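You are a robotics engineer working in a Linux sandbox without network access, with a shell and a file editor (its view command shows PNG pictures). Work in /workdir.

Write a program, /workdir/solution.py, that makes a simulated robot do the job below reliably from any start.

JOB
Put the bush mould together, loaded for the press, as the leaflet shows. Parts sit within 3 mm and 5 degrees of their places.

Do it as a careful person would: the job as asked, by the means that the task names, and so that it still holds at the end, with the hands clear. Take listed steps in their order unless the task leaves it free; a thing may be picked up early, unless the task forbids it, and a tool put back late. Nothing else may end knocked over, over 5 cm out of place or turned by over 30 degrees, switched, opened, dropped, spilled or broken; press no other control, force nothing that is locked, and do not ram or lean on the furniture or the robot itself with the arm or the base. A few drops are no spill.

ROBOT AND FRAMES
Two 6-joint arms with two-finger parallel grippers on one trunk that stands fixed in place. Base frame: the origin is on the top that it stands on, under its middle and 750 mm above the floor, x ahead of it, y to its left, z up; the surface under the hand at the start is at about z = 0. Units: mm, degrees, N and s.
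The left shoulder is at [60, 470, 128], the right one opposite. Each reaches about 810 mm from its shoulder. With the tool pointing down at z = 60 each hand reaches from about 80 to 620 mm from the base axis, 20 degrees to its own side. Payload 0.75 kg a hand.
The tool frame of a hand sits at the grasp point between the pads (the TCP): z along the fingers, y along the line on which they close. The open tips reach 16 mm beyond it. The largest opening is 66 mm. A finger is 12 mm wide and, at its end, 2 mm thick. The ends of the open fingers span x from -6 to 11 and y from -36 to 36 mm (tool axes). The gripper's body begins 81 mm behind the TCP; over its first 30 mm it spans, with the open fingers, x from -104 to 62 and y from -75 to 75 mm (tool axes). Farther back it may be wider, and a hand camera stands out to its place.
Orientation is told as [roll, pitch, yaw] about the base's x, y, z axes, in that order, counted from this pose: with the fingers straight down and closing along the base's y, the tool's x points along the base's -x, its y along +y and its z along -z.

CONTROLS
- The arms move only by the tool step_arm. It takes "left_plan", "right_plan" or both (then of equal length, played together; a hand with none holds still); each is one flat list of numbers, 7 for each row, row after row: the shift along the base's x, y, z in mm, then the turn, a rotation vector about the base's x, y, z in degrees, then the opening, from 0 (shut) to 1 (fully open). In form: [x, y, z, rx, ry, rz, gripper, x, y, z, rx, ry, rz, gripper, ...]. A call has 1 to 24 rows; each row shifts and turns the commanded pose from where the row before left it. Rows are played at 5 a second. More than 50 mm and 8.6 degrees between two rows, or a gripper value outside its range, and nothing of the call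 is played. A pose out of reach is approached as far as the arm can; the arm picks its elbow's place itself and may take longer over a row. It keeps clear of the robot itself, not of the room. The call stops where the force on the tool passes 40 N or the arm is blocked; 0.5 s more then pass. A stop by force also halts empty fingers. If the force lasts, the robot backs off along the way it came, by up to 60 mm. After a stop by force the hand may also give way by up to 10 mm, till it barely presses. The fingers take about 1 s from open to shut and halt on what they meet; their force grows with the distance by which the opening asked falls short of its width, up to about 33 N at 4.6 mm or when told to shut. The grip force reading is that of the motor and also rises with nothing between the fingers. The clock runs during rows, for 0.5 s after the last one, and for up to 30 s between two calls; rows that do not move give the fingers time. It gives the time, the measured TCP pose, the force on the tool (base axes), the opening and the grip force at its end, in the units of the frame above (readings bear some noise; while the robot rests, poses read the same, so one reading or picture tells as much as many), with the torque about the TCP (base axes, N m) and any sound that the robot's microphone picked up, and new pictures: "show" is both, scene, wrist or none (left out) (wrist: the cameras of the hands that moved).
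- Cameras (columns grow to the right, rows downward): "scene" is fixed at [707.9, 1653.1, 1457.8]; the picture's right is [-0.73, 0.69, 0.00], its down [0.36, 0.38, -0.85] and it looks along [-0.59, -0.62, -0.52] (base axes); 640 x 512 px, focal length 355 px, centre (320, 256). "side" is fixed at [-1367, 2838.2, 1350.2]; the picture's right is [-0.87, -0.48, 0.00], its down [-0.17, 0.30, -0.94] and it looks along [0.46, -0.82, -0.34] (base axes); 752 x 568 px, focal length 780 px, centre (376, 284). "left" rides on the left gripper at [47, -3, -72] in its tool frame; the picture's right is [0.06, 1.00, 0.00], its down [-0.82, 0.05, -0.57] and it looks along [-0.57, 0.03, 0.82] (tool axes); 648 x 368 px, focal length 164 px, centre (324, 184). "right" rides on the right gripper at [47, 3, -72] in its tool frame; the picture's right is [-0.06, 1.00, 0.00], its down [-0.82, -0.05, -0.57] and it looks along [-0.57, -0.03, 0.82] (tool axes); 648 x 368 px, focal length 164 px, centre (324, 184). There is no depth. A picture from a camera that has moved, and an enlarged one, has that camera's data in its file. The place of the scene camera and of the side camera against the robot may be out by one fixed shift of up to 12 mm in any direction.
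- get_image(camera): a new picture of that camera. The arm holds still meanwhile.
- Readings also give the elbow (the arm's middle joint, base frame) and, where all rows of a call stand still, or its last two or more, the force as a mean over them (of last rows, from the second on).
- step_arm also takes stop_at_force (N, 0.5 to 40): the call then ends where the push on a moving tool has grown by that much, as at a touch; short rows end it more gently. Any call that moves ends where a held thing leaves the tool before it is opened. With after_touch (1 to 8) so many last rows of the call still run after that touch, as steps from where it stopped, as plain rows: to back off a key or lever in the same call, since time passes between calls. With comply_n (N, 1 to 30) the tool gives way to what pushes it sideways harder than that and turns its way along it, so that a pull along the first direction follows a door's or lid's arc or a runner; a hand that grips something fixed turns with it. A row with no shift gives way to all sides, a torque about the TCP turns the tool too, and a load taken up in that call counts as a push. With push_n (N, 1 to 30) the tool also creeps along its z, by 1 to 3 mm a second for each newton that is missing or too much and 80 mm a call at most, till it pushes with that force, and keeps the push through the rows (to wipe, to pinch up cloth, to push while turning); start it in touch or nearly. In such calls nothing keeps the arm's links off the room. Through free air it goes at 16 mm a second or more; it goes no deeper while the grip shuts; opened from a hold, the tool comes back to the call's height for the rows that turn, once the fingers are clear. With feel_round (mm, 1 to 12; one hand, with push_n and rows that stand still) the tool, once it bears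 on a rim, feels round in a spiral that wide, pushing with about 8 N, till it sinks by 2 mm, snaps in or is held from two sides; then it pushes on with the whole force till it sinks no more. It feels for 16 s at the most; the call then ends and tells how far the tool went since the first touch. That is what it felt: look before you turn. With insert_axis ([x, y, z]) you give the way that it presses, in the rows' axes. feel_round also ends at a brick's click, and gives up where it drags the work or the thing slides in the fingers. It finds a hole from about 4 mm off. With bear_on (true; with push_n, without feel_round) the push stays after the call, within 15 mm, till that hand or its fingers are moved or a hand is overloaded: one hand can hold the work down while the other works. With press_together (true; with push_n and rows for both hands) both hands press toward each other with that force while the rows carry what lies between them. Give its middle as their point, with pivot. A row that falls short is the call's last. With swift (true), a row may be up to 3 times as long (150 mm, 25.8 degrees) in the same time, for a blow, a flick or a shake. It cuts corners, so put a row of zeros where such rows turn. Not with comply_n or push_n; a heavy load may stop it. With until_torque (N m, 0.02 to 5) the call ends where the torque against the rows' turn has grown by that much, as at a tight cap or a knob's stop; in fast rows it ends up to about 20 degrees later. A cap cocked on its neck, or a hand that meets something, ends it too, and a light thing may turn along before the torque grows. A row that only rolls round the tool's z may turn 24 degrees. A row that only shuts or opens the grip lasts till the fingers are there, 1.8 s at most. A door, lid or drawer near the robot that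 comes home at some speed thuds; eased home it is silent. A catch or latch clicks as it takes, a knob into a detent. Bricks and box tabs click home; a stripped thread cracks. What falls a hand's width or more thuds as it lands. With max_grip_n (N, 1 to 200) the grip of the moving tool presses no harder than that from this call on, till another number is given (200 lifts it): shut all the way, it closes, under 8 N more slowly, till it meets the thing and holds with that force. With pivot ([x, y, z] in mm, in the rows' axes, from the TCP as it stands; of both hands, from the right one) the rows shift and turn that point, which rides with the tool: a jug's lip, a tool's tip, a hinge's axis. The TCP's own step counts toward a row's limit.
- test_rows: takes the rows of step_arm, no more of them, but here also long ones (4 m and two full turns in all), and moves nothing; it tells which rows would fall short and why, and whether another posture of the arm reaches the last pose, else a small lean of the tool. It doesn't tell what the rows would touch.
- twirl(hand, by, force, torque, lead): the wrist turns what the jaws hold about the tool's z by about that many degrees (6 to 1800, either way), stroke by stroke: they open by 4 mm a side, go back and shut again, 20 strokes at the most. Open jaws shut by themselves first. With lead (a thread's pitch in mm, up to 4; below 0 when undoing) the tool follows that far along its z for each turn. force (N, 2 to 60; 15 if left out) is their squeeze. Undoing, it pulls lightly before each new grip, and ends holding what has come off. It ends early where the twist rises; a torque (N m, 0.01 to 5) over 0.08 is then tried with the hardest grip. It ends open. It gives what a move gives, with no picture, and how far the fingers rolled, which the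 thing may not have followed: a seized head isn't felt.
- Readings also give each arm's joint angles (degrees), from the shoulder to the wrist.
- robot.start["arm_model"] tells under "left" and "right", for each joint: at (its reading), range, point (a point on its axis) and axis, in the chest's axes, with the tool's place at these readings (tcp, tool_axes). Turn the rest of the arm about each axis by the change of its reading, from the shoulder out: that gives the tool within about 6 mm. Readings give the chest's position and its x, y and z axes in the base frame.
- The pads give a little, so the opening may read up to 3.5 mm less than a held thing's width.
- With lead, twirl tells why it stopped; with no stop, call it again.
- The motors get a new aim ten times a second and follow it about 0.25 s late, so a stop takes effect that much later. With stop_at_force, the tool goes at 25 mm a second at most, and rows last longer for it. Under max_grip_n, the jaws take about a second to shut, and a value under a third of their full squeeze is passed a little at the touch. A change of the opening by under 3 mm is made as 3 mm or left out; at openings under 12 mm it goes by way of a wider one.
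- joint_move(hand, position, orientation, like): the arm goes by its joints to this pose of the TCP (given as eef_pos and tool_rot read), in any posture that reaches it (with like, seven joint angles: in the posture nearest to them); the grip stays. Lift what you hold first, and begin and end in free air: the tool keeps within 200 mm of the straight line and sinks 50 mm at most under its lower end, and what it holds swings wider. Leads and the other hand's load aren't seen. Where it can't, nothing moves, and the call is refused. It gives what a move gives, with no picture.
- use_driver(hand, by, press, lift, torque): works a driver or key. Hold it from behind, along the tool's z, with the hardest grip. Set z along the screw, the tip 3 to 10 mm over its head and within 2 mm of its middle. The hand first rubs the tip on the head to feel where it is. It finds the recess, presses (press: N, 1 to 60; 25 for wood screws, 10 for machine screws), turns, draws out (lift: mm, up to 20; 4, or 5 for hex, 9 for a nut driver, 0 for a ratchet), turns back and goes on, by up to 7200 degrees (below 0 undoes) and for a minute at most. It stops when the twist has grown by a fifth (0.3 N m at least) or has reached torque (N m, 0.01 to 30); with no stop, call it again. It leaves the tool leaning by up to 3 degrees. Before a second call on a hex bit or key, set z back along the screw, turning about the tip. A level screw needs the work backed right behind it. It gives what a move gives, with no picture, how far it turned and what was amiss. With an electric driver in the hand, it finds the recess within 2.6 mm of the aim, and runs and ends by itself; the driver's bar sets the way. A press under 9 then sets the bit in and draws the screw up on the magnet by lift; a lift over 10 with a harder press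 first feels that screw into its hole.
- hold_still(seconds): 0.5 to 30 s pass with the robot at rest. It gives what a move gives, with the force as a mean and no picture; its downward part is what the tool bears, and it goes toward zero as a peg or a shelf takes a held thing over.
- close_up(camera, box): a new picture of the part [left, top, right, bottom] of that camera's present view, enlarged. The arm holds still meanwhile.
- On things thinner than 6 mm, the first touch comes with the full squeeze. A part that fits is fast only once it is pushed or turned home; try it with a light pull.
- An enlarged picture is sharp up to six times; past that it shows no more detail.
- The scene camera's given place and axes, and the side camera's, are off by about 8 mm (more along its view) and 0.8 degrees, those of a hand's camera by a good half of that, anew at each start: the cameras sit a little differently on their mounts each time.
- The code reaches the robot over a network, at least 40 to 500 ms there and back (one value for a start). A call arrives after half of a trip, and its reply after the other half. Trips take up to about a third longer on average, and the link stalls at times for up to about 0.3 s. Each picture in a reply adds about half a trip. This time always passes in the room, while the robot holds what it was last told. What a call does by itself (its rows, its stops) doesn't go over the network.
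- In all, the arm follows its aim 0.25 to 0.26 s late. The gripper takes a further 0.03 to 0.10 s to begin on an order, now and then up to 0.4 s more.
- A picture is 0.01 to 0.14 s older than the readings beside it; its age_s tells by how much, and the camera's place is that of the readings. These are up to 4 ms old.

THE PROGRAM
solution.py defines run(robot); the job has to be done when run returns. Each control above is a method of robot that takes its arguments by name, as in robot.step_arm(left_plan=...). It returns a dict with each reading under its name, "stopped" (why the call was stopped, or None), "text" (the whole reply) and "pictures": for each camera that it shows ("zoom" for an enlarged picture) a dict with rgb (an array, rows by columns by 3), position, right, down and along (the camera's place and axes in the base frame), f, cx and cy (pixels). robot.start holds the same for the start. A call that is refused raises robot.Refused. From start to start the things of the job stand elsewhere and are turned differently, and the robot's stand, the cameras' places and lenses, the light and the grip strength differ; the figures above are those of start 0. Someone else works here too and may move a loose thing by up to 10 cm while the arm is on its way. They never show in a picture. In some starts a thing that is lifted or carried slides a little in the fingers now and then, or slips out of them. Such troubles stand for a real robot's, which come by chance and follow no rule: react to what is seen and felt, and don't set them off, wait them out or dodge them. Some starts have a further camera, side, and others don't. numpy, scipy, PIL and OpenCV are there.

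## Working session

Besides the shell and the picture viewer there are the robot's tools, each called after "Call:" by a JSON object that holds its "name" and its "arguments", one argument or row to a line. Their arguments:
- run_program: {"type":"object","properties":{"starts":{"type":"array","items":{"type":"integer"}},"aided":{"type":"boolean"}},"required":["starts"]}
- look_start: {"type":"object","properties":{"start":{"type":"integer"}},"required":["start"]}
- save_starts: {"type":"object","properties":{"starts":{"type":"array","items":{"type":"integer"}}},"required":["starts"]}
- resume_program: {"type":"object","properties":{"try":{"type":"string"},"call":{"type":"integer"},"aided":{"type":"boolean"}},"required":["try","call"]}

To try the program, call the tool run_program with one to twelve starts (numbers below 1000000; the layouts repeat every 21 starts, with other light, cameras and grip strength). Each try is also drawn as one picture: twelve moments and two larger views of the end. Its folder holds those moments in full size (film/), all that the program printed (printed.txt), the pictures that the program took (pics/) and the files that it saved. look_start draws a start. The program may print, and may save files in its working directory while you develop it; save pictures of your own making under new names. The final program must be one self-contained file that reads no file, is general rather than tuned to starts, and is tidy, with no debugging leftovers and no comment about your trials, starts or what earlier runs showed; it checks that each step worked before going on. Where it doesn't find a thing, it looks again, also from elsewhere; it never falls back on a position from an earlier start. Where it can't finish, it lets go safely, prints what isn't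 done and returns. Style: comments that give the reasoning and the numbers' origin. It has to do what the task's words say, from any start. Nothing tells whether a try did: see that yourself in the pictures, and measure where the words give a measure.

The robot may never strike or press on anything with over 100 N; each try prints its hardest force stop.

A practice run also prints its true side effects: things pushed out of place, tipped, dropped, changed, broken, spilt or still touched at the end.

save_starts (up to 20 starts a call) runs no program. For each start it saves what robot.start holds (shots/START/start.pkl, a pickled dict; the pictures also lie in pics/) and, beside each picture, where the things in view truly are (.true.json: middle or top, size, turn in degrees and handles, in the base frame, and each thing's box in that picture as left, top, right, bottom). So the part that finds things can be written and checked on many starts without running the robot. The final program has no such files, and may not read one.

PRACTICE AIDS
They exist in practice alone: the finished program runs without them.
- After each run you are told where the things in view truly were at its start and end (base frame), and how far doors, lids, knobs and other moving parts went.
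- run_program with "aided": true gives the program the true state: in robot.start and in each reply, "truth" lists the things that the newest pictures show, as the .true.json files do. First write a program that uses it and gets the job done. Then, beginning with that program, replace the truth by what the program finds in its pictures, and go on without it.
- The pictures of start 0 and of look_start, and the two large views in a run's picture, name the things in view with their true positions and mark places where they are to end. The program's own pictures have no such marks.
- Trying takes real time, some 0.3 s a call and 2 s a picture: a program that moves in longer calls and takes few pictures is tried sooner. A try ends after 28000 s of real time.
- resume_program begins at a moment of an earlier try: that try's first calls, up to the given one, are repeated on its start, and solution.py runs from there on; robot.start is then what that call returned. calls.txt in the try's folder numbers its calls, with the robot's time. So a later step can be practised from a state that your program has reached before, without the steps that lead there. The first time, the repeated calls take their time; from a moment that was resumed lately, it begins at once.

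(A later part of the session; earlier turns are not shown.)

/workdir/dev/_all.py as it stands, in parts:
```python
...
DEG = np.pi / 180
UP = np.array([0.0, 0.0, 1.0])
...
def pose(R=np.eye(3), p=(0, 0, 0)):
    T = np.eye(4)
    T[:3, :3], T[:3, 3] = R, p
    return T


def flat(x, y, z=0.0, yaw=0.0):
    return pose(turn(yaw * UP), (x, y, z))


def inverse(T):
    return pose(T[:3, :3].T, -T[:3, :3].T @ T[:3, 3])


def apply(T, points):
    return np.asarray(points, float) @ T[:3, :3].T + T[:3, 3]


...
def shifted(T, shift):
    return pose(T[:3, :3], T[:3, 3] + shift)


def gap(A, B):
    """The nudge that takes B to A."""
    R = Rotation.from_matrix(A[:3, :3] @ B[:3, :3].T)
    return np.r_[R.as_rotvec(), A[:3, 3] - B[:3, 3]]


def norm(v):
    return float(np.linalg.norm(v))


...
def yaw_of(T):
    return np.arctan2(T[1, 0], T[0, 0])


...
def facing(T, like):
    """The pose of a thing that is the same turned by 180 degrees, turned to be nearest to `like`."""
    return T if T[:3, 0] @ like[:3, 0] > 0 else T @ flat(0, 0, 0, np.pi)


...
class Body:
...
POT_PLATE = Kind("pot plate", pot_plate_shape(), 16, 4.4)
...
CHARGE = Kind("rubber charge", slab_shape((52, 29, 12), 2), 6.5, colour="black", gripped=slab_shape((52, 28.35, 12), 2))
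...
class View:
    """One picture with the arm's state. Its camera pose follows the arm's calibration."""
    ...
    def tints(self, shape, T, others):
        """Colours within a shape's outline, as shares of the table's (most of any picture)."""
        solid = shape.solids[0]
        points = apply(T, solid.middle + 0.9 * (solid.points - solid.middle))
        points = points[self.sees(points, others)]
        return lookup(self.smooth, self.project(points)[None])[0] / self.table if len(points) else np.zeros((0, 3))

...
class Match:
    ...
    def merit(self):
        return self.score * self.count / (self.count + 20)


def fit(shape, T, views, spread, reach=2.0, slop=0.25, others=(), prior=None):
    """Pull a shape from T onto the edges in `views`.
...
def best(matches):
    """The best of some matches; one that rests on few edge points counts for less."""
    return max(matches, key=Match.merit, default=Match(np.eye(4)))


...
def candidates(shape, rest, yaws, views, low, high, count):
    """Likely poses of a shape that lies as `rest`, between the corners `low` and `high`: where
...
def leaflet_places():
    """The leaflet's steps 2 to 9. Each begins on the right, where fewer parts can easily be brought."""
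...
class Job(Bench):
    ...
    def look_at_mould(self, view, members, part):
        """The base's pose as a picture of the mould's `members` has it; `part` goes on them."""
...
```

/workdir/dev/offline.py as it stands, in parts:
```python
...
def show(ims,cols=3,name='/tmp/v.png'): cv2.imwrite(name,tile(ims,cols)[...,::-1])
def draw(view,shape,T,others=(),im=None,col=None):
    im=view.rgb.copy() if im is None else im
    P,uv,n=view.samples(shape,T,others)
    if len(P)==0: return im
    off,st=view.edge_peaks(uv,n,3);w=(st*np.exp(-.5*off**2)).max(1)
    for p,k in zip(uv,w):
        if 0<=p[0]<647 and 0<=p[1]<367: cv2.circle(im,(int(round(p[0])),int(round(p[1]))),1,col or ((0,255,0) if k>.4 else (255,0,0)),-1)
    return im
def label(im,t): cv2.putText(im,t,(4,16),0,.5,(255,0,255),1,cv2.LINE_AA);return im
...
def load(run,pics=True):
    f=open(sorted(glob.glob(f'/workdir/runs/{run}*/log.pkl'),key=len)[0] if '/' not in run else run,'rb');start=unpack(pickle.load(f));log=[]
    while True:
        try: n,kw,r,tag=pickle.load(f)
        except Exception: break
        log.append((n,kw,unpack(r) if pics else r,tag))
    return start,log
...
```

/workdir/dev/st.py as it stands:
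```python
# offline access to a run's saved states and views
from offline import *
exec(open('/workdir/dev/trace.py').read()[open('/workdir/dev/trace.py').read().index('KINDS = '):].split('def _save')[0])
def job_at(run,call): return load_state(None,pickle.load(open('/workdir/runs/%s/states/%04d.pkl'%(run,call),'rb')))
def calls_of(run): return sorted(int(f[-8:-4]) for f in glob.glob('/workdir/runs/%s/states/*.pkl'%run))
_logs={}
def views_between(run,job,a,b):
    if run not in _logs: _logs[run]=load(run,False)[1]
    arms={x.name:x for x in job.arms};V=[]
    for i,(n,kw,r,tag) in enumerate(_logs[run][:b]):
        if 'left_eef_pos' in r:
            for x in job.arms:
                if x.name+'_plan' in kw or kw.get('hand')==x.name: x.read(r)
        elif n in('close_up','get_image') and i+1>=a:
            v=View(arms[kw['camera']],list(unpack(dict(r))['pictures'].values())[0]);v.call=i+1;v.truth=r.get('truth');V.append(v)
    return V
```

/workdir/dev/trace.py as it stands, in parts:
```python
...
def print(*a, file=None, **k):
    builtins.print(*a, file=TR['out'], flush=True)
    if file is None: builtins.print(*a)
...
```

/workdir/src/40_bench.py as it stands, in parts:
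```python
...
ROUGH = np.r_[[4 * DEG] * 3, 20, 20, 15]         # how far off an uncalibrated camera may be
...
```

View /tmp/v.png

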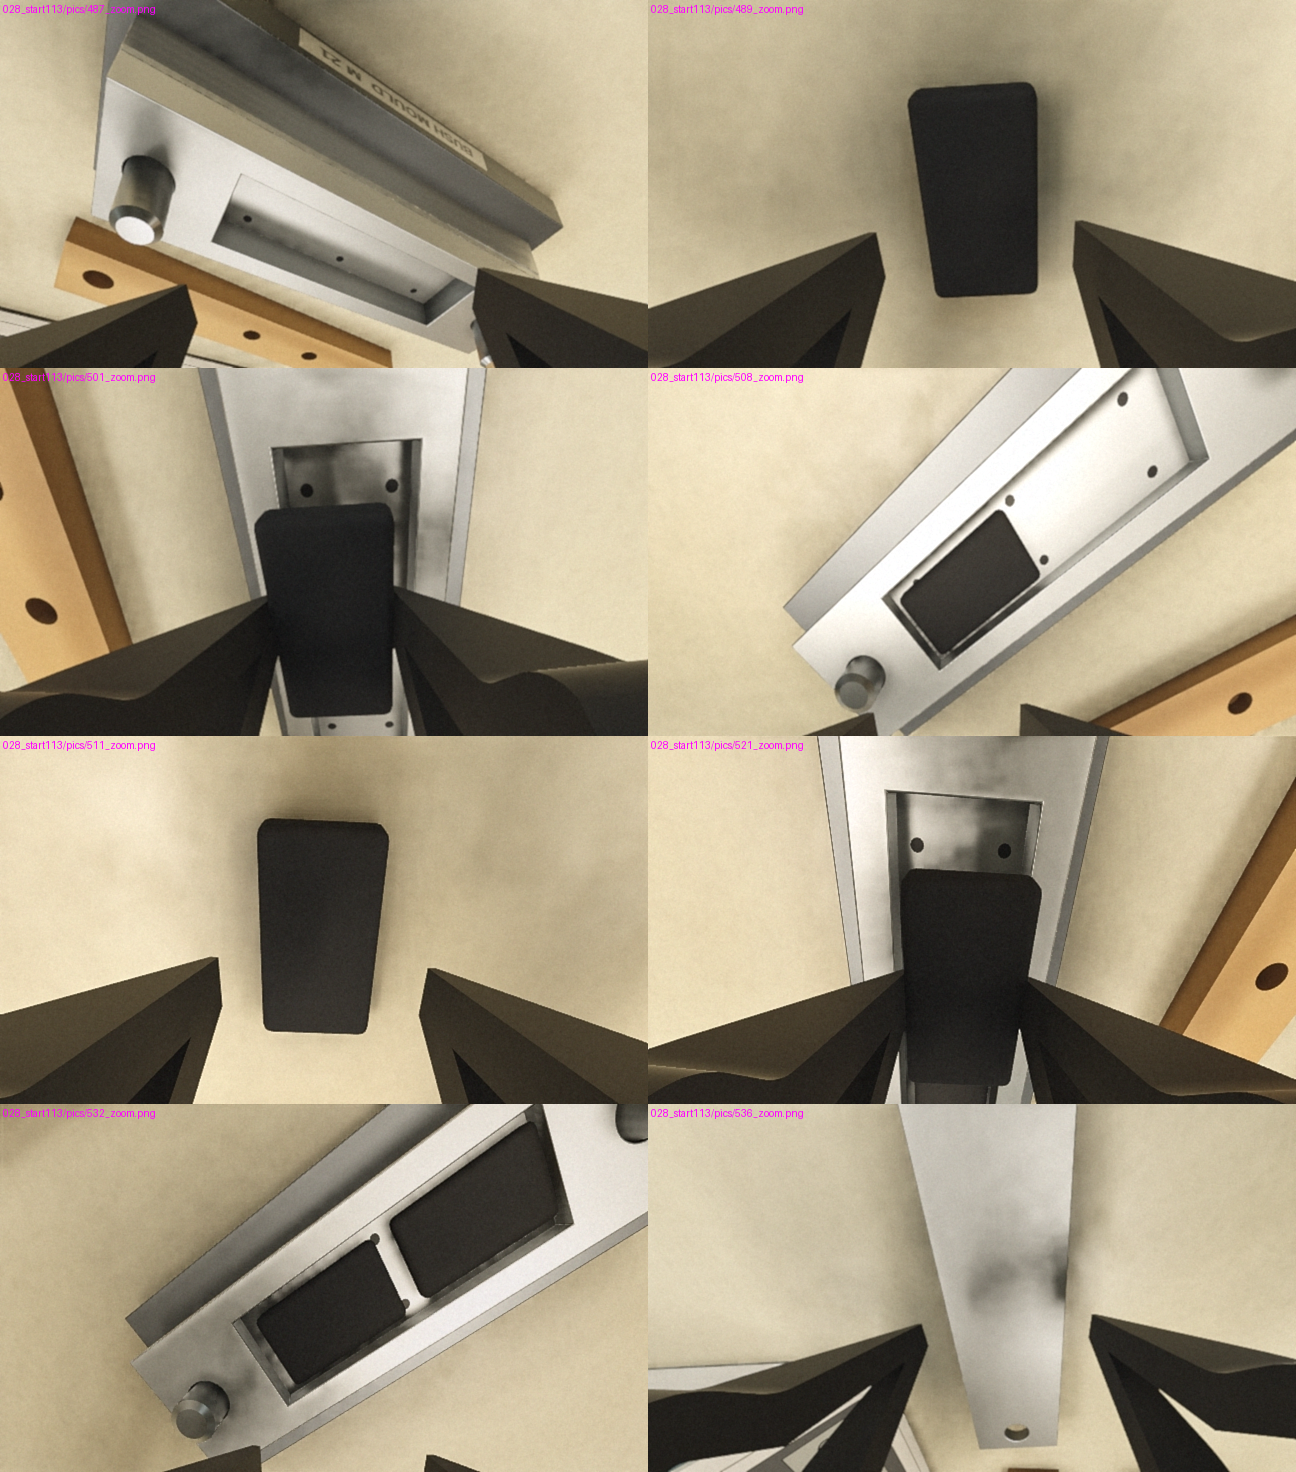

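```bash
cd /workdir/dev; cat > picview.py <<'E'
# a View from a saved picture and its json (camera as read, not calibrated)
from offline import *
import json
class _Arm:
    opening=66.;q=np.zeros(6)
    def tool(s,q=None): return s.T
def picview(path,opening=66.):
    j=json.load(open(path[:-4]+'.json'));j['rgb']=cv2.imread(path)[...,::-1].copy()
    u,_,v=np.linalg.svd(np.array([j[k] for k in('right','down','along')]).T);cam=pose(u@v,j['position'])
    u,_,v=np.linalg.svd(np.array([(0,1,0),(-.82,0,-.57),(-.57,0,.82)]).T)
    a=_Arm();a.mount=pose(u@v,(47,0,-72));a.T=cam@inverse(a.mount);a.opening=opening
    return View(a,j)
E
cat > t31.py <<'E'
from picview import *
ims=[]
B=flat(297,-30.7,12,-90*DEG);places=leaflet_places();pot=[p for p in places if p.kind is POT_PLATE][0];ch=[p for p in places if p.kind is CHARGE]
for n,cs in ((508,ch[:1]),(532,ch)):
    v=picview('/workdir/runs/028_start113/pics/%d_zoom.png'%n,39)
    st=candidates(POT_PLATE.shape,shifted(POT_PLATE.rest,48*UP),np.pi,[v],B[:2,3]-40,B[:2,3]+40,4)
    m=best(fit(POT_PLATE.shape,facing(T,B),[v],ROUGH,r) for T in st+[B@pot.T] for r in(2,5,8))
    m=fit(POT_PLATE.shape,m.T,[v],ROUGH,1)
    base=m.T@inverse(pot.T);im=draw(v,POT_PLATE.shape,m.T)
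    print(n,'pot %.2f'%m.merit(),m.T[:3,3])
    for c in cs:
        for d in(-4,-2,0,2,4):
            k=fit(CHARGE.shape,base@c.T@flat(d,0),[v],np.r_[.4*DEG,.4*DEG,2.5*DEG,2.5,2.5,.5],1.5,.25,[Body(POT_PLATE,m.T)],base@c.T)
            g=gap(inverse(base)@k.T,c.T);print('  ',c.T[0,3],d,'%.2f'%k.merit(),g[3:],g[:3]/DEG)
        im=draw(v,CHARGE.shape,base@c.T,[Body(POT_PLATE,m.T)],im,(255,255,0))
    ims.append(cv2.resize(im,None,fx=2,fy=2))
show(ims,1)
E
python3 t31.py
```

```text
508 pot 0.80 [285.86 -23.58  62.14]
   28.5 -4 0.48 [-0.74  1.18 -0.21] [ 0.11  0.02 -0.28]
   28.5 -2 0.71 [ 1.61  1.2  -0.19] [ 0.1   0.01 -0.02]
   28.5 0 0.71 [ 1.61  1.2  -0.19] [ 0.1   0.01 -0.02]
   28.5 2 0.71 [ 1.61  1.2  -0.19] [ 0.1   0.01 -0.02]
   28.5 4 0.71 [ 1.61  1.2  -0.19] [ 0.1   0.01 -0.02]
532 pot 0.81 [293.36 -32.72  64.33]
   28.5 -4 0.58 [-3.18  0.03 -0.1 ] [-0.09 -0.01  0.2 ]
   28.5 -2 0.58 [-3.18  0.03 -0.1 ] [-0.09 -0.01  0.19]
   28.5 0 0.51 [-0.99  0.04 -0.11] [-0.09 -0.02  0.14]
   28.5 2 0.71 [ 3.91  0.01 -0.27] [-0.1  -0.01 -0.03]
   28.5 4 0.71 [ 3.91  0.01 -0.27] [-0.1  -0.01 -0.03]
   -28.5 -4 0.42 [-2.53 -0.76  0.01] [-0.01  0.   -0.03]
   -28.5 -2 0.63 [ 1.4  -0.78 -0.12] [-0.01 -0.01 -0.17]
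   -28.5 0 0.63 [ 1.4  -0.78 -0.12] [-0.01 -0.01 -0.17]
   -28.5 2 0.63 [ 1.4  -0.78 -0.12] [-0.01 -0.01 -0.17]
   -28.5 4 0.63 [ 1.4  -0.78 -0.12] [-0.01 -0.01 -0.17]
```

View /tmp/v.png

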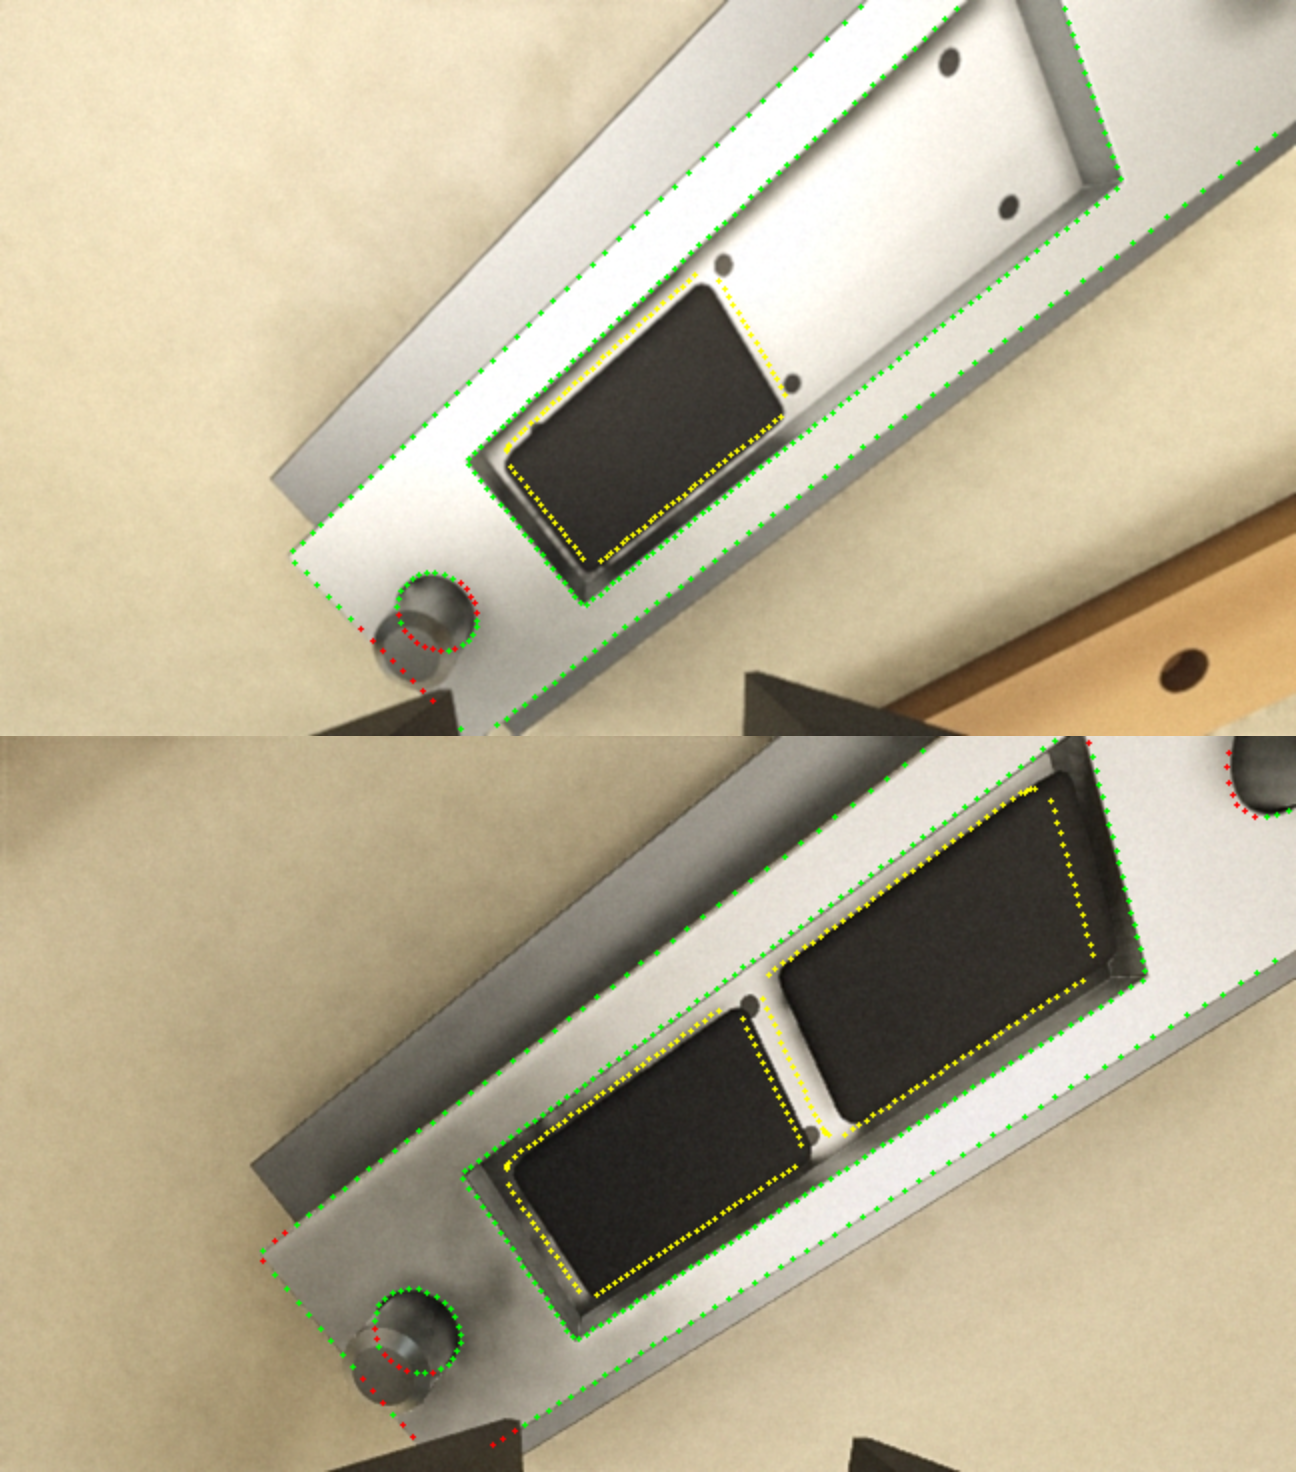

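```bash
cd /workdir; cp solution.py dev/final_028.py; cat > solution.py <<'E'
def run(robot):
    s = robot.start
    r = robot.get_image(camera="left")
    print({k: s.get(k) for k in ("left_eef_pos", "left_tool_rot", "left_opening", "left_contact_force")})
    t = r["truth"]; t = t["things"] if isinstance(t, dict) else t
    for x in t:
        if x["name"] in ("rubber charge", "pot plate", "mould base"):
            print({k: v for k, v in x.items() if k not in ("box", "size", "handles")})
    robot.close_up(camera="left", box=[200, 60, 448, 260])
E
```

```text
(no output)
```

Call:
{"name": "resume_program", "arguments": {
  "try": "028_start113",
  "call": 479,
  "aided": true
}}

```text
start 113: the program ran to its end; ended at 857 s after 2 calls; force stops 0; side effects: bm charge0 is still touched; picture: runs/029_start113/film.png
truly, at the start (base frame, mm): mould base middle [297.0, -31.0, 12.0], turned -90.0 degrees; guide pin middle [451.0, 74.0, 50.0], turned -96.0 degrees; guide pin middle [429.0, -133.0, 50.0], turned -96.0 degrees; core pin middle [377.0, -129.0, 20.0], turned 142.0 degrees; inner tube middle [221.0, 106.0, 12.0], turned -82.0 degrees; outer shell middle [444.0, 147.0, 12.0], turned -70.0 degrees; core pin middle [192.0, -21.0, 20.0], turned -118.0 degrees; inner tube middle [105.0, 168.0, 12.0], turned 46.0 degrees; outer shell middle [372.0, 177.0, 12.0], turned 4.0 degrees; core pin middle [112.0, -41.0, 20.0], turned 146.0 degrees; inner tube middle [191.0, 286.0, 12.0], turned -14.0 degrees; outer shell middle [125.0, 340.0, 12.0], turned -68.0 degrees; cavity plate middle [119.0, -243.0, 12.0], turned -11.0 degrees; pot plate middle [294.0, -304.0, 10.0], turned -91.0 degrees; rubber charge middle [542.0, 269.0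, 6.0], turned 98.0 degrees; rubber charge middle [146.0, 37.0, 6.0], turned -64.0 degrees
truly, at the end (base frame, mm): mould base middle [297.0, -31.0, 12.0], turned -90.0 degrees; guide pin middle [297.0, 56.0, 51.0], turned -116.0 degrees; guide pin middle [297.0, -116.0, 51.0], turned -75.0 degrees; core pin middle [297.0, -30.0, 27.0], turned 159.0 degrees; inner tube middle [297.0, -30.0, 36.0], turned -18.0 degrees; outer shell middle [297.0, -77.0, 36.0], turned -119.0 degrees; core pin middle [297.0, -77.0, 27.0], turned -101.0 degrees; inner tube middle [297.0, -77.0, 36.0], turned 30.0 degrees; outer shell middle [297.0, -30.0, 36.0], turned 76.0 degrees; core pin middle [297.0, 16.0, 27.0], turned -52.0 degrees; inner tube middle [297.0, 16.0, 36.0], turned -60.0 degrees; outer shell middle [297.0, 17.0, 36.0], turned 97.0 degrees; cavity plate middle [297.0, -30.0, 36.0], turned 90.0 degrees; pot plate middle [297.0, -30.0, 58.0], turned -90.0 degrees; rubber charge middle [297.0, -1.0, 69.0], turned 90.0 degrees; rubber charge middle [298.0, -60.0, 58.0], turned -90.0 degrees
{'left_eef_pos': [297.1, -2.3, 87.1], 'left_tool_rot': [-3.4, -1.6, -91.6], 'left_opening': 27.4, 'left_contact_force': [-1.5, 0.4, -1.0]}
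{'name': 'mould base', 'centre': [297.0, -31.0, 12.0], 'yaw': -90.0, 'tilt': 0, 'foot_top_z': [0.0, 24.0]}
{'name': 'pot plate', 'centre': [297.0, -30.0, 58.0], 'yaw': -90.0, 'tilt': 0, 'foot_top_z': [48.0, 68.0]}
{'name': 'rubber charge', 'centre': [297.0, -1.0, 69.0], 'yaw': 90.0, 'tilt': 0, 'foot_top_z': [63.0, 75.0]}
{'name': 'rubber charge', 'centre': [298.0, -60.0, 58.0], 'yaw': -90.0, 'tilt': 0, 'foot_top_z': [52.0, 64.0]}
```

Call:
{"name": "resume_program", "arguments": {
  "try": "028_start113",
  "call": 480,
  "aided": true
}}

```text
start 113: the program ran to its end; ended at 858 s after 2 calls; force stops 0; side effects: bm pot is still touched; picture: runs/030_start113/film.png
truly, at the start (base frame, mm): mould base middle [297.0, -31.0, 12.0], turned -90.0 degrees; guide pin middle [451.0, 74.0, 50.0], turned -96.0 degrees; guide pin middle [429.0, -133.0, 50.0], turned -96.0 degrees; core pin middle [377.0, -129.0, 20.0], turned 142.0 degrees; inner tube middle [221.0, 106.0, 12.0], turned -82.0 degrees; outer shell middle [444.0, 147.0, 12.0], turned -70.0 degrees; core pin middle [192.0, -21.0, 20.0], turned -118.0 degrees; inner tube middle [105.0, 168.0, 12.0], turned 46.0 degrees; outer shell middle [372.0, 177.0, 12.0], turned 4.0 degrees; core pin middle [112.0, -41.0, 20.0], turned 146.0 degrees; inner tube middle [191.0, 286.0, 12.0], turned -14.0 degrees; outer shell middle [125.0, 340.0, 12.0], turned -68.0 degrees; cavity plate middle [119.0, -243.0, 12.0], turned -11.0 degrees; pot plate middle [294.0, -304.0, 10.0], turned -91.0 degrees; rubber charge middle [542.0, 269.0, 6.0], turned 98.0 degrees; rubber charge middle [146.0, 37.0, 6.0], turned -64.0 degrees
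truly, at the end (base frame, mm): mould base middle [297.0, -31.0, 12.0], turned -90.0 degrees; guide pin middle [297.0, 56.0, 51.0], turned -114.0 degrees; guide pin middle [297.0, -116.0, 51.0], turned -75.0 degrees; cavity plate middle [297.0, -30.0, 36.0], turned 90.0 degrees; pot plate middle [297.0, -31.0, 58.0], turned -90.0 degrees; rubber charge middle [297.0, -4.0, 58.0], turned 90.0 degrees; rubber charge middle [298.0, -63.0, 58.0], turned -90.0 degrees; plunger plate middle [439.0, -315.0, 11.0], turned -89.0 degrees; pin block middle [439.0, -29.0, 10.0], turned -96.0 degrees; leaflet middle [615.0, -70.0, 133.0], turned -90.0 degrees; set button middle [301.0, 357.0, 6.0], turned -80.0 degrees; set button middle [235.0, 357.0, 6.0], turned -40.0 degrees; spacer ring middle [367.0, 404.0, 5.0], turned -90.0 degrees; set button middle [301.0, 421.0, 6.0], turned -105.0 degrees; set button middle [235.0, 421.0, 6.0], turned -65.0 degrees
{'left_eef_pos': [296.2, -2.7, 87.1], 'left_tool_rot': [-3.4, -1.6, -91.7], 'left_opening': 31.5, 'left_contact_force': [-2.3, 1.7, -1.4]}
{'name': 'mould base', 'centre': [297.0, -31.0, 12.0], 'yaw': -90.0, 'tilt': 0, 'foot_top_z': [0.0, 24.0]}
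{'name': 'pot plate', 'centre': [297.0, -31.0, 58.0], 'yaw': -90.0, 'tilt': 0, 'foot_top_z': [48.0, 68.0]}
{'name': 'rubber charge', 'centre': [297.0, -4.0, 58.0], 'yaw': 90.0, 'tilt': 0, 'foot_top_z': [52.0, 64.0]}
{'name': 'rubber charge', 'centre': [298.0, -63.0, 58.0], 'yaw': -90.0, 'tilt': 0, 'foot_top_z': [52.0, 64.0]}
```

Call:
{"name": "resume_program", "arguments": {
  "try": "028_start113",
  "call": 481,
  "aided": true
}}

```text
start 113: the program ran to its end; ended at 860 s after 2 calls; force stops 0; side effects: none; picture: runs/031_start113/film.png
truly, at the start (base frame, mm): mould base middle [297.0, -31.0, 12.0], turned -90.0 degrees; guide pin middle [451.0, 74.0, 50.0], turned -96.0 degrees; guide pin middle [429.0, -133.0, 50.0], turned -96.0 degrees; core pin middle [377.0, -129.0, 20.0], turned 142.0 degrees; inner tube middle [221.0, 106.0, 12.0], turned -82.0 degrees; outer shell middle [444.0, 147.0, 12.0], turned -70.0 degrees; core pin middle [192.0, -21.0, 20.0], turned -118.0 degrees; inner tube middle [105.0, 168.0, 12.0], turned 46.0 degrees; outer shell middle [372.0, 177.0, 12.0], turned 4.0 degrees; core pin middle [112.0, -41.0, 20.0], turned 146.0 degrees; inner tube middle [191.0, 286.0, 12.0], turned -14.0 degrees; outer shell middle [125.0, 340.0, 12.0], turned -68.0 degrees; cavity plate middle [119.0, -243.0, 12.0], turned -11.0 degrees; pot plate middle [294.0, -304.0, 10.0], turned -91.0 degrees; rubber charge middle [542.0, 269.0, 6.0], turned 98.0 degrees; rubber charge middle [146.0, 37.0, 6.0], turned -64.0 degrees
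truly, at the end (base frame, mm): mould base middle [297.0, -31.0, 12.0], turned -90.0 degrees; guide pin middle [297.0, 56.0, 51.0], turned -114.0 degrees; guide pin middle [297.0, -116.0, 51.0], turned -75.0 degrees; cavity plate middle [297.0, -30.0, 36.0], turned 90.0 degrees; pot plate middle [297.0, -31.0, 58.0], turned -90.0 degrees; rubber charge middle [297.0, -4.0, 58.0], turned 90.0 degrees; rubber charge middle [298.0, -63.0, 58.0], turned -90.0 degrees; plunger plate middle [439.0, -315.0, 11.0], turned -89.0 degrees; pin block middle [439.0, -29.0, 10.0], turned -96.0 degrees; leaflet middle [615.0, -70.0, 133.0], turned -90.0 degrees; set button middle [301.0, 357.0, 6.0], turned -80.0 degrees; set button middle [235.0, 357.0, 6.0], turned -40.0 degrees; spacer ring middle [367.0, 404.0, 5.0], turned -90.0 degrees; set button middle [301.0, 421.0, 6.0], turned -105.0 degrees; set button middle [235.0, 421.0, 6.0], turned -65.0 degrees
{'left_eef_pos': [296.9, -2.1, 112.1], 'left_tool_rot': [-3.0, -2.0, -91.9], 'left_opening': 31.5, 'left_contact_force': [0.1, -2.4, -4.6]}
{'name': 'mould base', 'centre': [297.0, -31.0, 12.0], 'yaw': -90.0, 'tilt': 0, 'foot_top_z': [0.0, 24.0]}
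{'name': 'pot plate', 'centre': [297.0, -31.0, 58.0], 'yaw': -90.0, 'tilt': 0, 'foot_top_z': [48.0, 68.0]}
{'name': 'rubber charge', 'centre': [297.0, -4.0, 58.0], 'yaw': 90.0, 'tilt': 0, 'foot_top_z': [52.0, 64.0]}
{'name': 'rubber charge', 'centre': [298.0, -63.0, 58.0], 'yaw': -90.0, 'tilt': 0, 'foot_top_z': [52.0, 64.0]}
```

```bash
cd /workdir; cp dev/final_028.py solution.py; cd dev; cat tail_drag.py; cat > t32.py <<'E'
# multi-start charge fits in the logged verify views, against truth
from st import *
import st
spread=np.r_[0.4*DEG,0.4*DEG,2.5*DEG,2.5,2.5,0.5]
rows=[]
for run in sorted(os.path.basename(d) for d in glob.glob('/workdir/runs/02[357]_*')):
    cs=calls_of(run);jobs=[job_at(run,c) for c in cs]
    k=[i for i,j in enumerate(jobs) if len(j.to_do)==1]
    if not k: continue
    job=jobs[k[0]];v=views_between(run,job,cs[k[0]]-3,cs[k[0]])[-1]
    members=[b for b in job.mould if b.kind is not CHARGE];seats=[b.T for b in job.mould if b.kind is CHARGE]
    base=job.look_at_mould(v,members,Body(CHARGE,job.base@seats[-1]));others=[Body(b.kind,base@b.T) for b in members]
    o=[]
    for s in seats:
        ms=[fit(CHARGE.shape,base@s@flat(x,y),[v],spread,1.5,.25,others) for x in(-5,-2.5,0,2.5,5) for y in(-3,0,3)]
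        m=best(ms);g=gap(inverse(base)@m.T,s)
        r=best(x for x in ms if norm((x.T-m.T)[:3,3])>1.2);gr=gap(inverse(base)@r.T,s)
        def lit(T):
            t=v.tints(CHARGE.shape,T,others).mean(1);return (t>np.median(t)+.15).mean() if len(t) else 0
        o+=['|',g[3:5].round(1),'%.1f %.2f/%d L%.2f'%(g[2]/DEG,m.merit(),m.count,lit(m.T)),'next',gr[3:5].round(1),'%.2f L%.2f'%(r.merit(),lit(r.T))]
    print(run,*o,flush=True);st._logs.clear()
E
time python3 t32.py | sed 's/  */ /g'
```

```text
def run(robot):
    robot = TR['robot'] = Recorder(robot); TR['t0'] = time.time()
    import base64
    job = load_state(robot, pickle.loads(base64.b64decode(STATES[0])))
    place = job.to_do[0]
    body = job.loose.pop()
    place.body = Body(CHARGE, facing(place.T, inverse(job.base) @ body.T)); job.mould.append(place.body)
    try:
        job.verify(place)
        for d in ((0, 2.8, 0), (2.5, -2.8, 0), (-2.5, 0, 0)):
            place.body.T = shifted(place.body.T, d); _say('new target', d)
            job.verify(place)
    except Exception: print(traceback.format_exc())
023_start0 | [0.1 0. ] -0.0 0.82/99 L0.00 next [2. 0.] 0.67 L0.01 | [-0.6 0.1] -0.1 0.82/96 L0.00 next [4.4 0.1] 0.65 L0.18
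023_start10 | [1.1 0.2] -0.2 0.78/88 L0.00 next [2.7 0.2] 0.68 L0.00 | [1.1 0.2] -0.1 0.78/96 L0.00 next [-2.6 0.3] 0.65 L0.14
023_start11 | [1.2 0.6] 0.0 0.77/98 L0.00 next [-3.5 0.6] 0.60 L0.18 | [ 0.1 -0.1] -0.0 0.79/96 L0.00 next [ 4.8 -0.1] 0.66 L0.17
023_start13 | [1.2 0.3] -0.1 0.76/90 L0.00 next [-2.6 0.3] 0.66 L0.13 | [0.3 0.6] 0.1 0.80/101 L0.00 next [4.2 0.6] 0.63 L0.12
023_start15 | [ 0.5 -0.6] 0.1 0.83/106 L0.00 next [-2.8 -0.6] 0.66 L0.15 | [1.6 0.8] -0.2 0.80/96 L0.00 next [-2.9 0.8] 0.61 L0.18
023_start16 | [0.4 0.2] -0.2 0.76/106 L0.00 next [-5.4 0.2] 0.59 L0.16 | [-0.8 -1.7] -0.2 0.53/101 L0.00 next [-0.8 -0. ] 0.50 L0.00
023_start17 | [1.3 0.4] 0.1 0.77/106 L0.00 next [-4.8 0.3] 0.62 L0.15 | [-0.3 0.1] 0.1 0.70/99 L0.00 next [5.5 0.1] 0.55 L0.16
023_start18 | [-0.4 -0.4] -0.1 0.64/101 L0.00 next [-3.7 -0.4] 0.53 L0.17 | [ 0.8 -1.7] -0.2 0.55/101 L0.00 next [ 0.9 -0.1] 0.51 L0.00
023_start19 | [ 1.1 -0.1] 0.4 0.72/106 L0.00 next [-3.2 -0.1] 0.60 L0.16 | [ 0.4 -0.9] -0.2 0.76/96 L0.00 next [ 4.6 -0.9] 0.63 L0.15
023_start6 | [0.6 0.4] 0.2 0.69/94 L0.00 next [-3.1 0.4] 0.60 L0.08 | [0. 1.] 0.1 0.70/101 L0.00 next [-5.2 1. ] 0.55 L0.03
023_start9 | [0.8 0.5] -0.1 0.81/101 L0.00 next [-5. 0.4] 0.64 L0.18 | [-0.5 -0.4] 0.1 0.82/96 L0.00 next [ 5.1 -0.4] 0.65 L0.17
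025_start21 | [-0.5 0.4] 0.1 0.79/101 L0.00 next [-6.3 0.4] 0.62 L0.14 | [-1.7 0.1] 0.0 0.59/101 L0.00 next [3.9 0.1] 0.49 L0.17
025_start22 | [ 0.4 -0.5] -0.0 0.68/106 L0.00 next [-4.9 -0.4] 0.54 L0.16 | [-0.4 0.3] 0.7 0.69/96 L0.00 next [4.7 0.4] 0.52 L0.18
025_start23 | [-0.5 -1.1] -0.3 0.60/101 L0.00 next [-3.8 -1.1] 0.45 L0.17 | [ 0.7 -0.1] -0.5 0.69/98 L0.00 next [ 4. -0.2] 0.54 L0.15
025_start24 | [0.8 0.3] -0.1 0.79/106 L0.00 next [-4.3 0.3] 0.60 L0.15 | [ 0.4 -0.3] 0.4 0.62/101 L0.00 next [ 5.1 -0.3] 0.48 L0.18
025_start25 | [-0.2 -0.4] -0.1 0.82/101 L0.00 next [ 1.8 -0.4] 0.67 L0.02 | [0.6 0.5] 0.2 0.81/99 L0.00 next [4.1 0.5] 0.64 L0.19
025_start26 | [1.3 0.8] 0.1 0.74/65 L0.00 next [-2.6 0.8] 0.68 L0.18 | [ 0.3 -0.5] 0.0 0.81/101 L0.00 next [ 4.3 -0.5] 0.66 L0.09
025_start27 | [ 0.2 -0.5] 0.1 0.65/106 L0.00 next [-5.1 -0.5] 0.50 L0.16 | [-0.5 -0.3] -0.5 0.62/100 L0.00 next [ 4.5 -0.4] 0.48 L0.18
025_start28 | [ 1.2 -0.3] -0.7 0.45/106 L0.00 next [-3.2 -0.2] 0.40 L0.14 | [ 0.4 -1. ] 0.6 0.61/96 L0.00 next [-4.9 -1. ] 0.43 L0.14
025_start29 | [-0. -0.9] 0.0 0.63/103 L0.00 next [-5.3 -0.8] 0.50 L0.16 | [-0.7 -0.1] 0.2 0.64/99 L0.00 next [ 4.4 -0.1] 0.48 L0.16
025_start30 | [0.9 0.6] -0.0 0.81/106 L0.00 next [-3.6 0.7] 0.64 L0.16 | [0.8 0.5] 1.1 0.69/96 L0.00 next [ 0.9 -1.8] 0.57 L0.00
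025_start32 | [1. 0.1] 0.0 0.78/106 L0.00 next [-2.4 0.1] 0.66 L0.12 | [0.8 0.5] -0.0 0.81/101 L0.00 next [4.1 0.5] 0.64 L0.07
027_start33 | [ 0.4 -0.8] -0.5 0.83/99 L0.00 next [ 1.9 -0.8] 0.68 L0.00 | [-1.2 0.3] 0.7 0.83/101 L0.00 next [4.7 0.4] 0.62 L0.19
027_start34 | [0.4 0.3] 0.6 0.75/65 L0.00 next [-2.4 0.2] 0.70 L0.11 | [0.6 0.9] -0.2 0.76/101 L0.00 next [3.5 0.9] 0.61 L0.07
027_start35 | [-0. -0.] 0.4 0.79/88 L0.00 next [-2.9 -0.1] 0.67 L0.07 | [ 0.1 -0.9] 0.1 0.81/101 L0.00 next [ 3.1 -0.8] 0.65 L0.07
027_start36 | [-0.2 -1.7] -0.0 0.64/101 L0.00 next [-0.2 1.5] 0.51 L0.29 | [-0.5 -0.2] 0.2 0.82/97 L0.00 next [ 4.1 -0.2] 0.65 L0.18
027_start37 | [-0.7 -0. ] -0.1 0.80/106 L0.00 next [-4.7 -0. ] 0.64 L0.15 | [-0.3 0.4] -0.3 0.69/96 L0.00 next [3.6 0.4] 0.53 L0.18
027_start38 | [-0.2 -0.5] 0.8 0.66/106 L0.00 next [-5.6 -0.5] 0.50 L0.16 | [-1. 0.6] 0.4 0.71/101 L0.00 next [-6.3 0.6] 0.57 L0.04
027_start39 | [ 0.4 -0.5] -0.1 0.67/106 L0.00 next [-5.5 -0.5] 0.53 L0.16 | [-0.9 0.2] -0.0 0.64/101 L0.00 next [4.7 0.2] 0.47 L0.16
027_start40 | [-0. 0.5] 0.3 0.79/106 L0.00 next [1.6 0.6] 0.66 L0.00 | [-0.5 -0.6] 0.1 0.79/96 L0.00 next [ 3.6 -0.5] 0.65 L0.16
027_start46 | [-0.7 -0.3] -0.1 0.82/101 L0.00 next [-5.8 -0.2] 0.66 L0.17 | [-1.2 -0.4] -0.1 0.83/101 L0.00 next [-3.1 -0.4] 0.66 L0.01
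027_start49 | [-0.5 -0.4] 0.6 0.82/101 L0.00 next [ 2.6 -0.4] 0.67 L0.06 | [-0.1 0.6] -0.0 0.81/96 L0.00 next [3.8 0.6] 0.64 L0.19
027_start52 | [0.7 0.1] 0.1 0.79/96 L0.00 next [-4.4 0.1] 0.61 L0.15 | [-0.8 -0.3] 0.1 0.80/96 L0.00 next [ 4.3 -0.2] 0.64 L0.18
027_start61 | [2. 0.5] 0.3 0.70/106 L0.00 next [-2.9 0.4] 0.56 L0.16 | [0.1 0.9] 0.5 0.77/101 L0.00 next [5. 0.9] 0.61 L0.16
real	0m39.360s
user	0m37.822s
sys	0m1.030s
```

```bash
cd /workdir/dev; cat > t33.py <<'E'
from st import *
import st
spread=np.r_[0.4*DEG,0.4*DEG,2.5*DEG,2.5,2.5,0.5];ims=[]
for run in ('023_start16','023_start18','025_start28','027_start36'):
    cs=calls_of(run);jobs=[job_at(run,c) for c in cs]
    k=[i for i,j in enumerate(jobs) if len(j.to_do)==1]
    job=jobs[k[0]];v=views_between(run,job,cs[k[0]]-3,cs[k[0]])[-1]
    members=[b for b in job.mould if b.kind is not CHARGE];seats=[b.T for b in job.mould if b.kind is CHARGE]
    base=job.look_at_mould(v,members,Body(CHARGE,job.base@seats[-1]));others=[Body(b.kind,base@b.T) for b in members]
    im=v.rgb.copy()
    for s in seats:
        m=best(fit(CHARGE.shape,base@s@flat(x,y),[v],spread,1.5,.25,others) for x in(-5,-2.5,0,2.5,5) for y in(-3,0,3))
        im=draw(v,CHARGE.shape,m.T,others,im)
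    ims+=[label(np.clip(v.rgb*1.5,0,255).astype(np.uint8),run),im]
    t=v.truth;t=t['things'] if isinstance(t,dict) else t
    print(run,job.base[:2,3],round(yaw_of(job.base)/DEG,1),[(x['name'][:4],apply(inverse(job.base),x['centre'])[:2].round(1).tolist()) for x in t if x['name'] in('rubber charge','pot plate','mould base')])
show(ims,2)
E
python3 t33.py
```

```text
023_start16 [308.02 -27.28] -83.8 [('moul', [-0.6, -3.0]), ('pot ', [0.4, -3.1]), ('rubb', [28.5, -3.1]), ('rubb', [-28.8, -2.9])]
023_start18 [308.62  -3.34] -87.6 [('moul', [1.7, 1.3]), ('pot ', [0.7, 1.4]), ('rubb', [28.7, 1.2]), ('rubb', [-26.3, 1.5])]
025_start28 [298.86  19.2 ] -92.0 [('moul', [-1.8, 1.1]), ('pot ', [0.2, 0.1]), ('rubb', [-28.8, 0.1]), ('rubb', [28.2, -0.9])]
027_start36 [252.92   5.02] -86.8 [('moul', [-4.2, -3.7]), ('pot ', [-4.2, -3.7]), ('rubb', [-33.3, -4.1]), ('rubb', [23.8, -5.2])]
```

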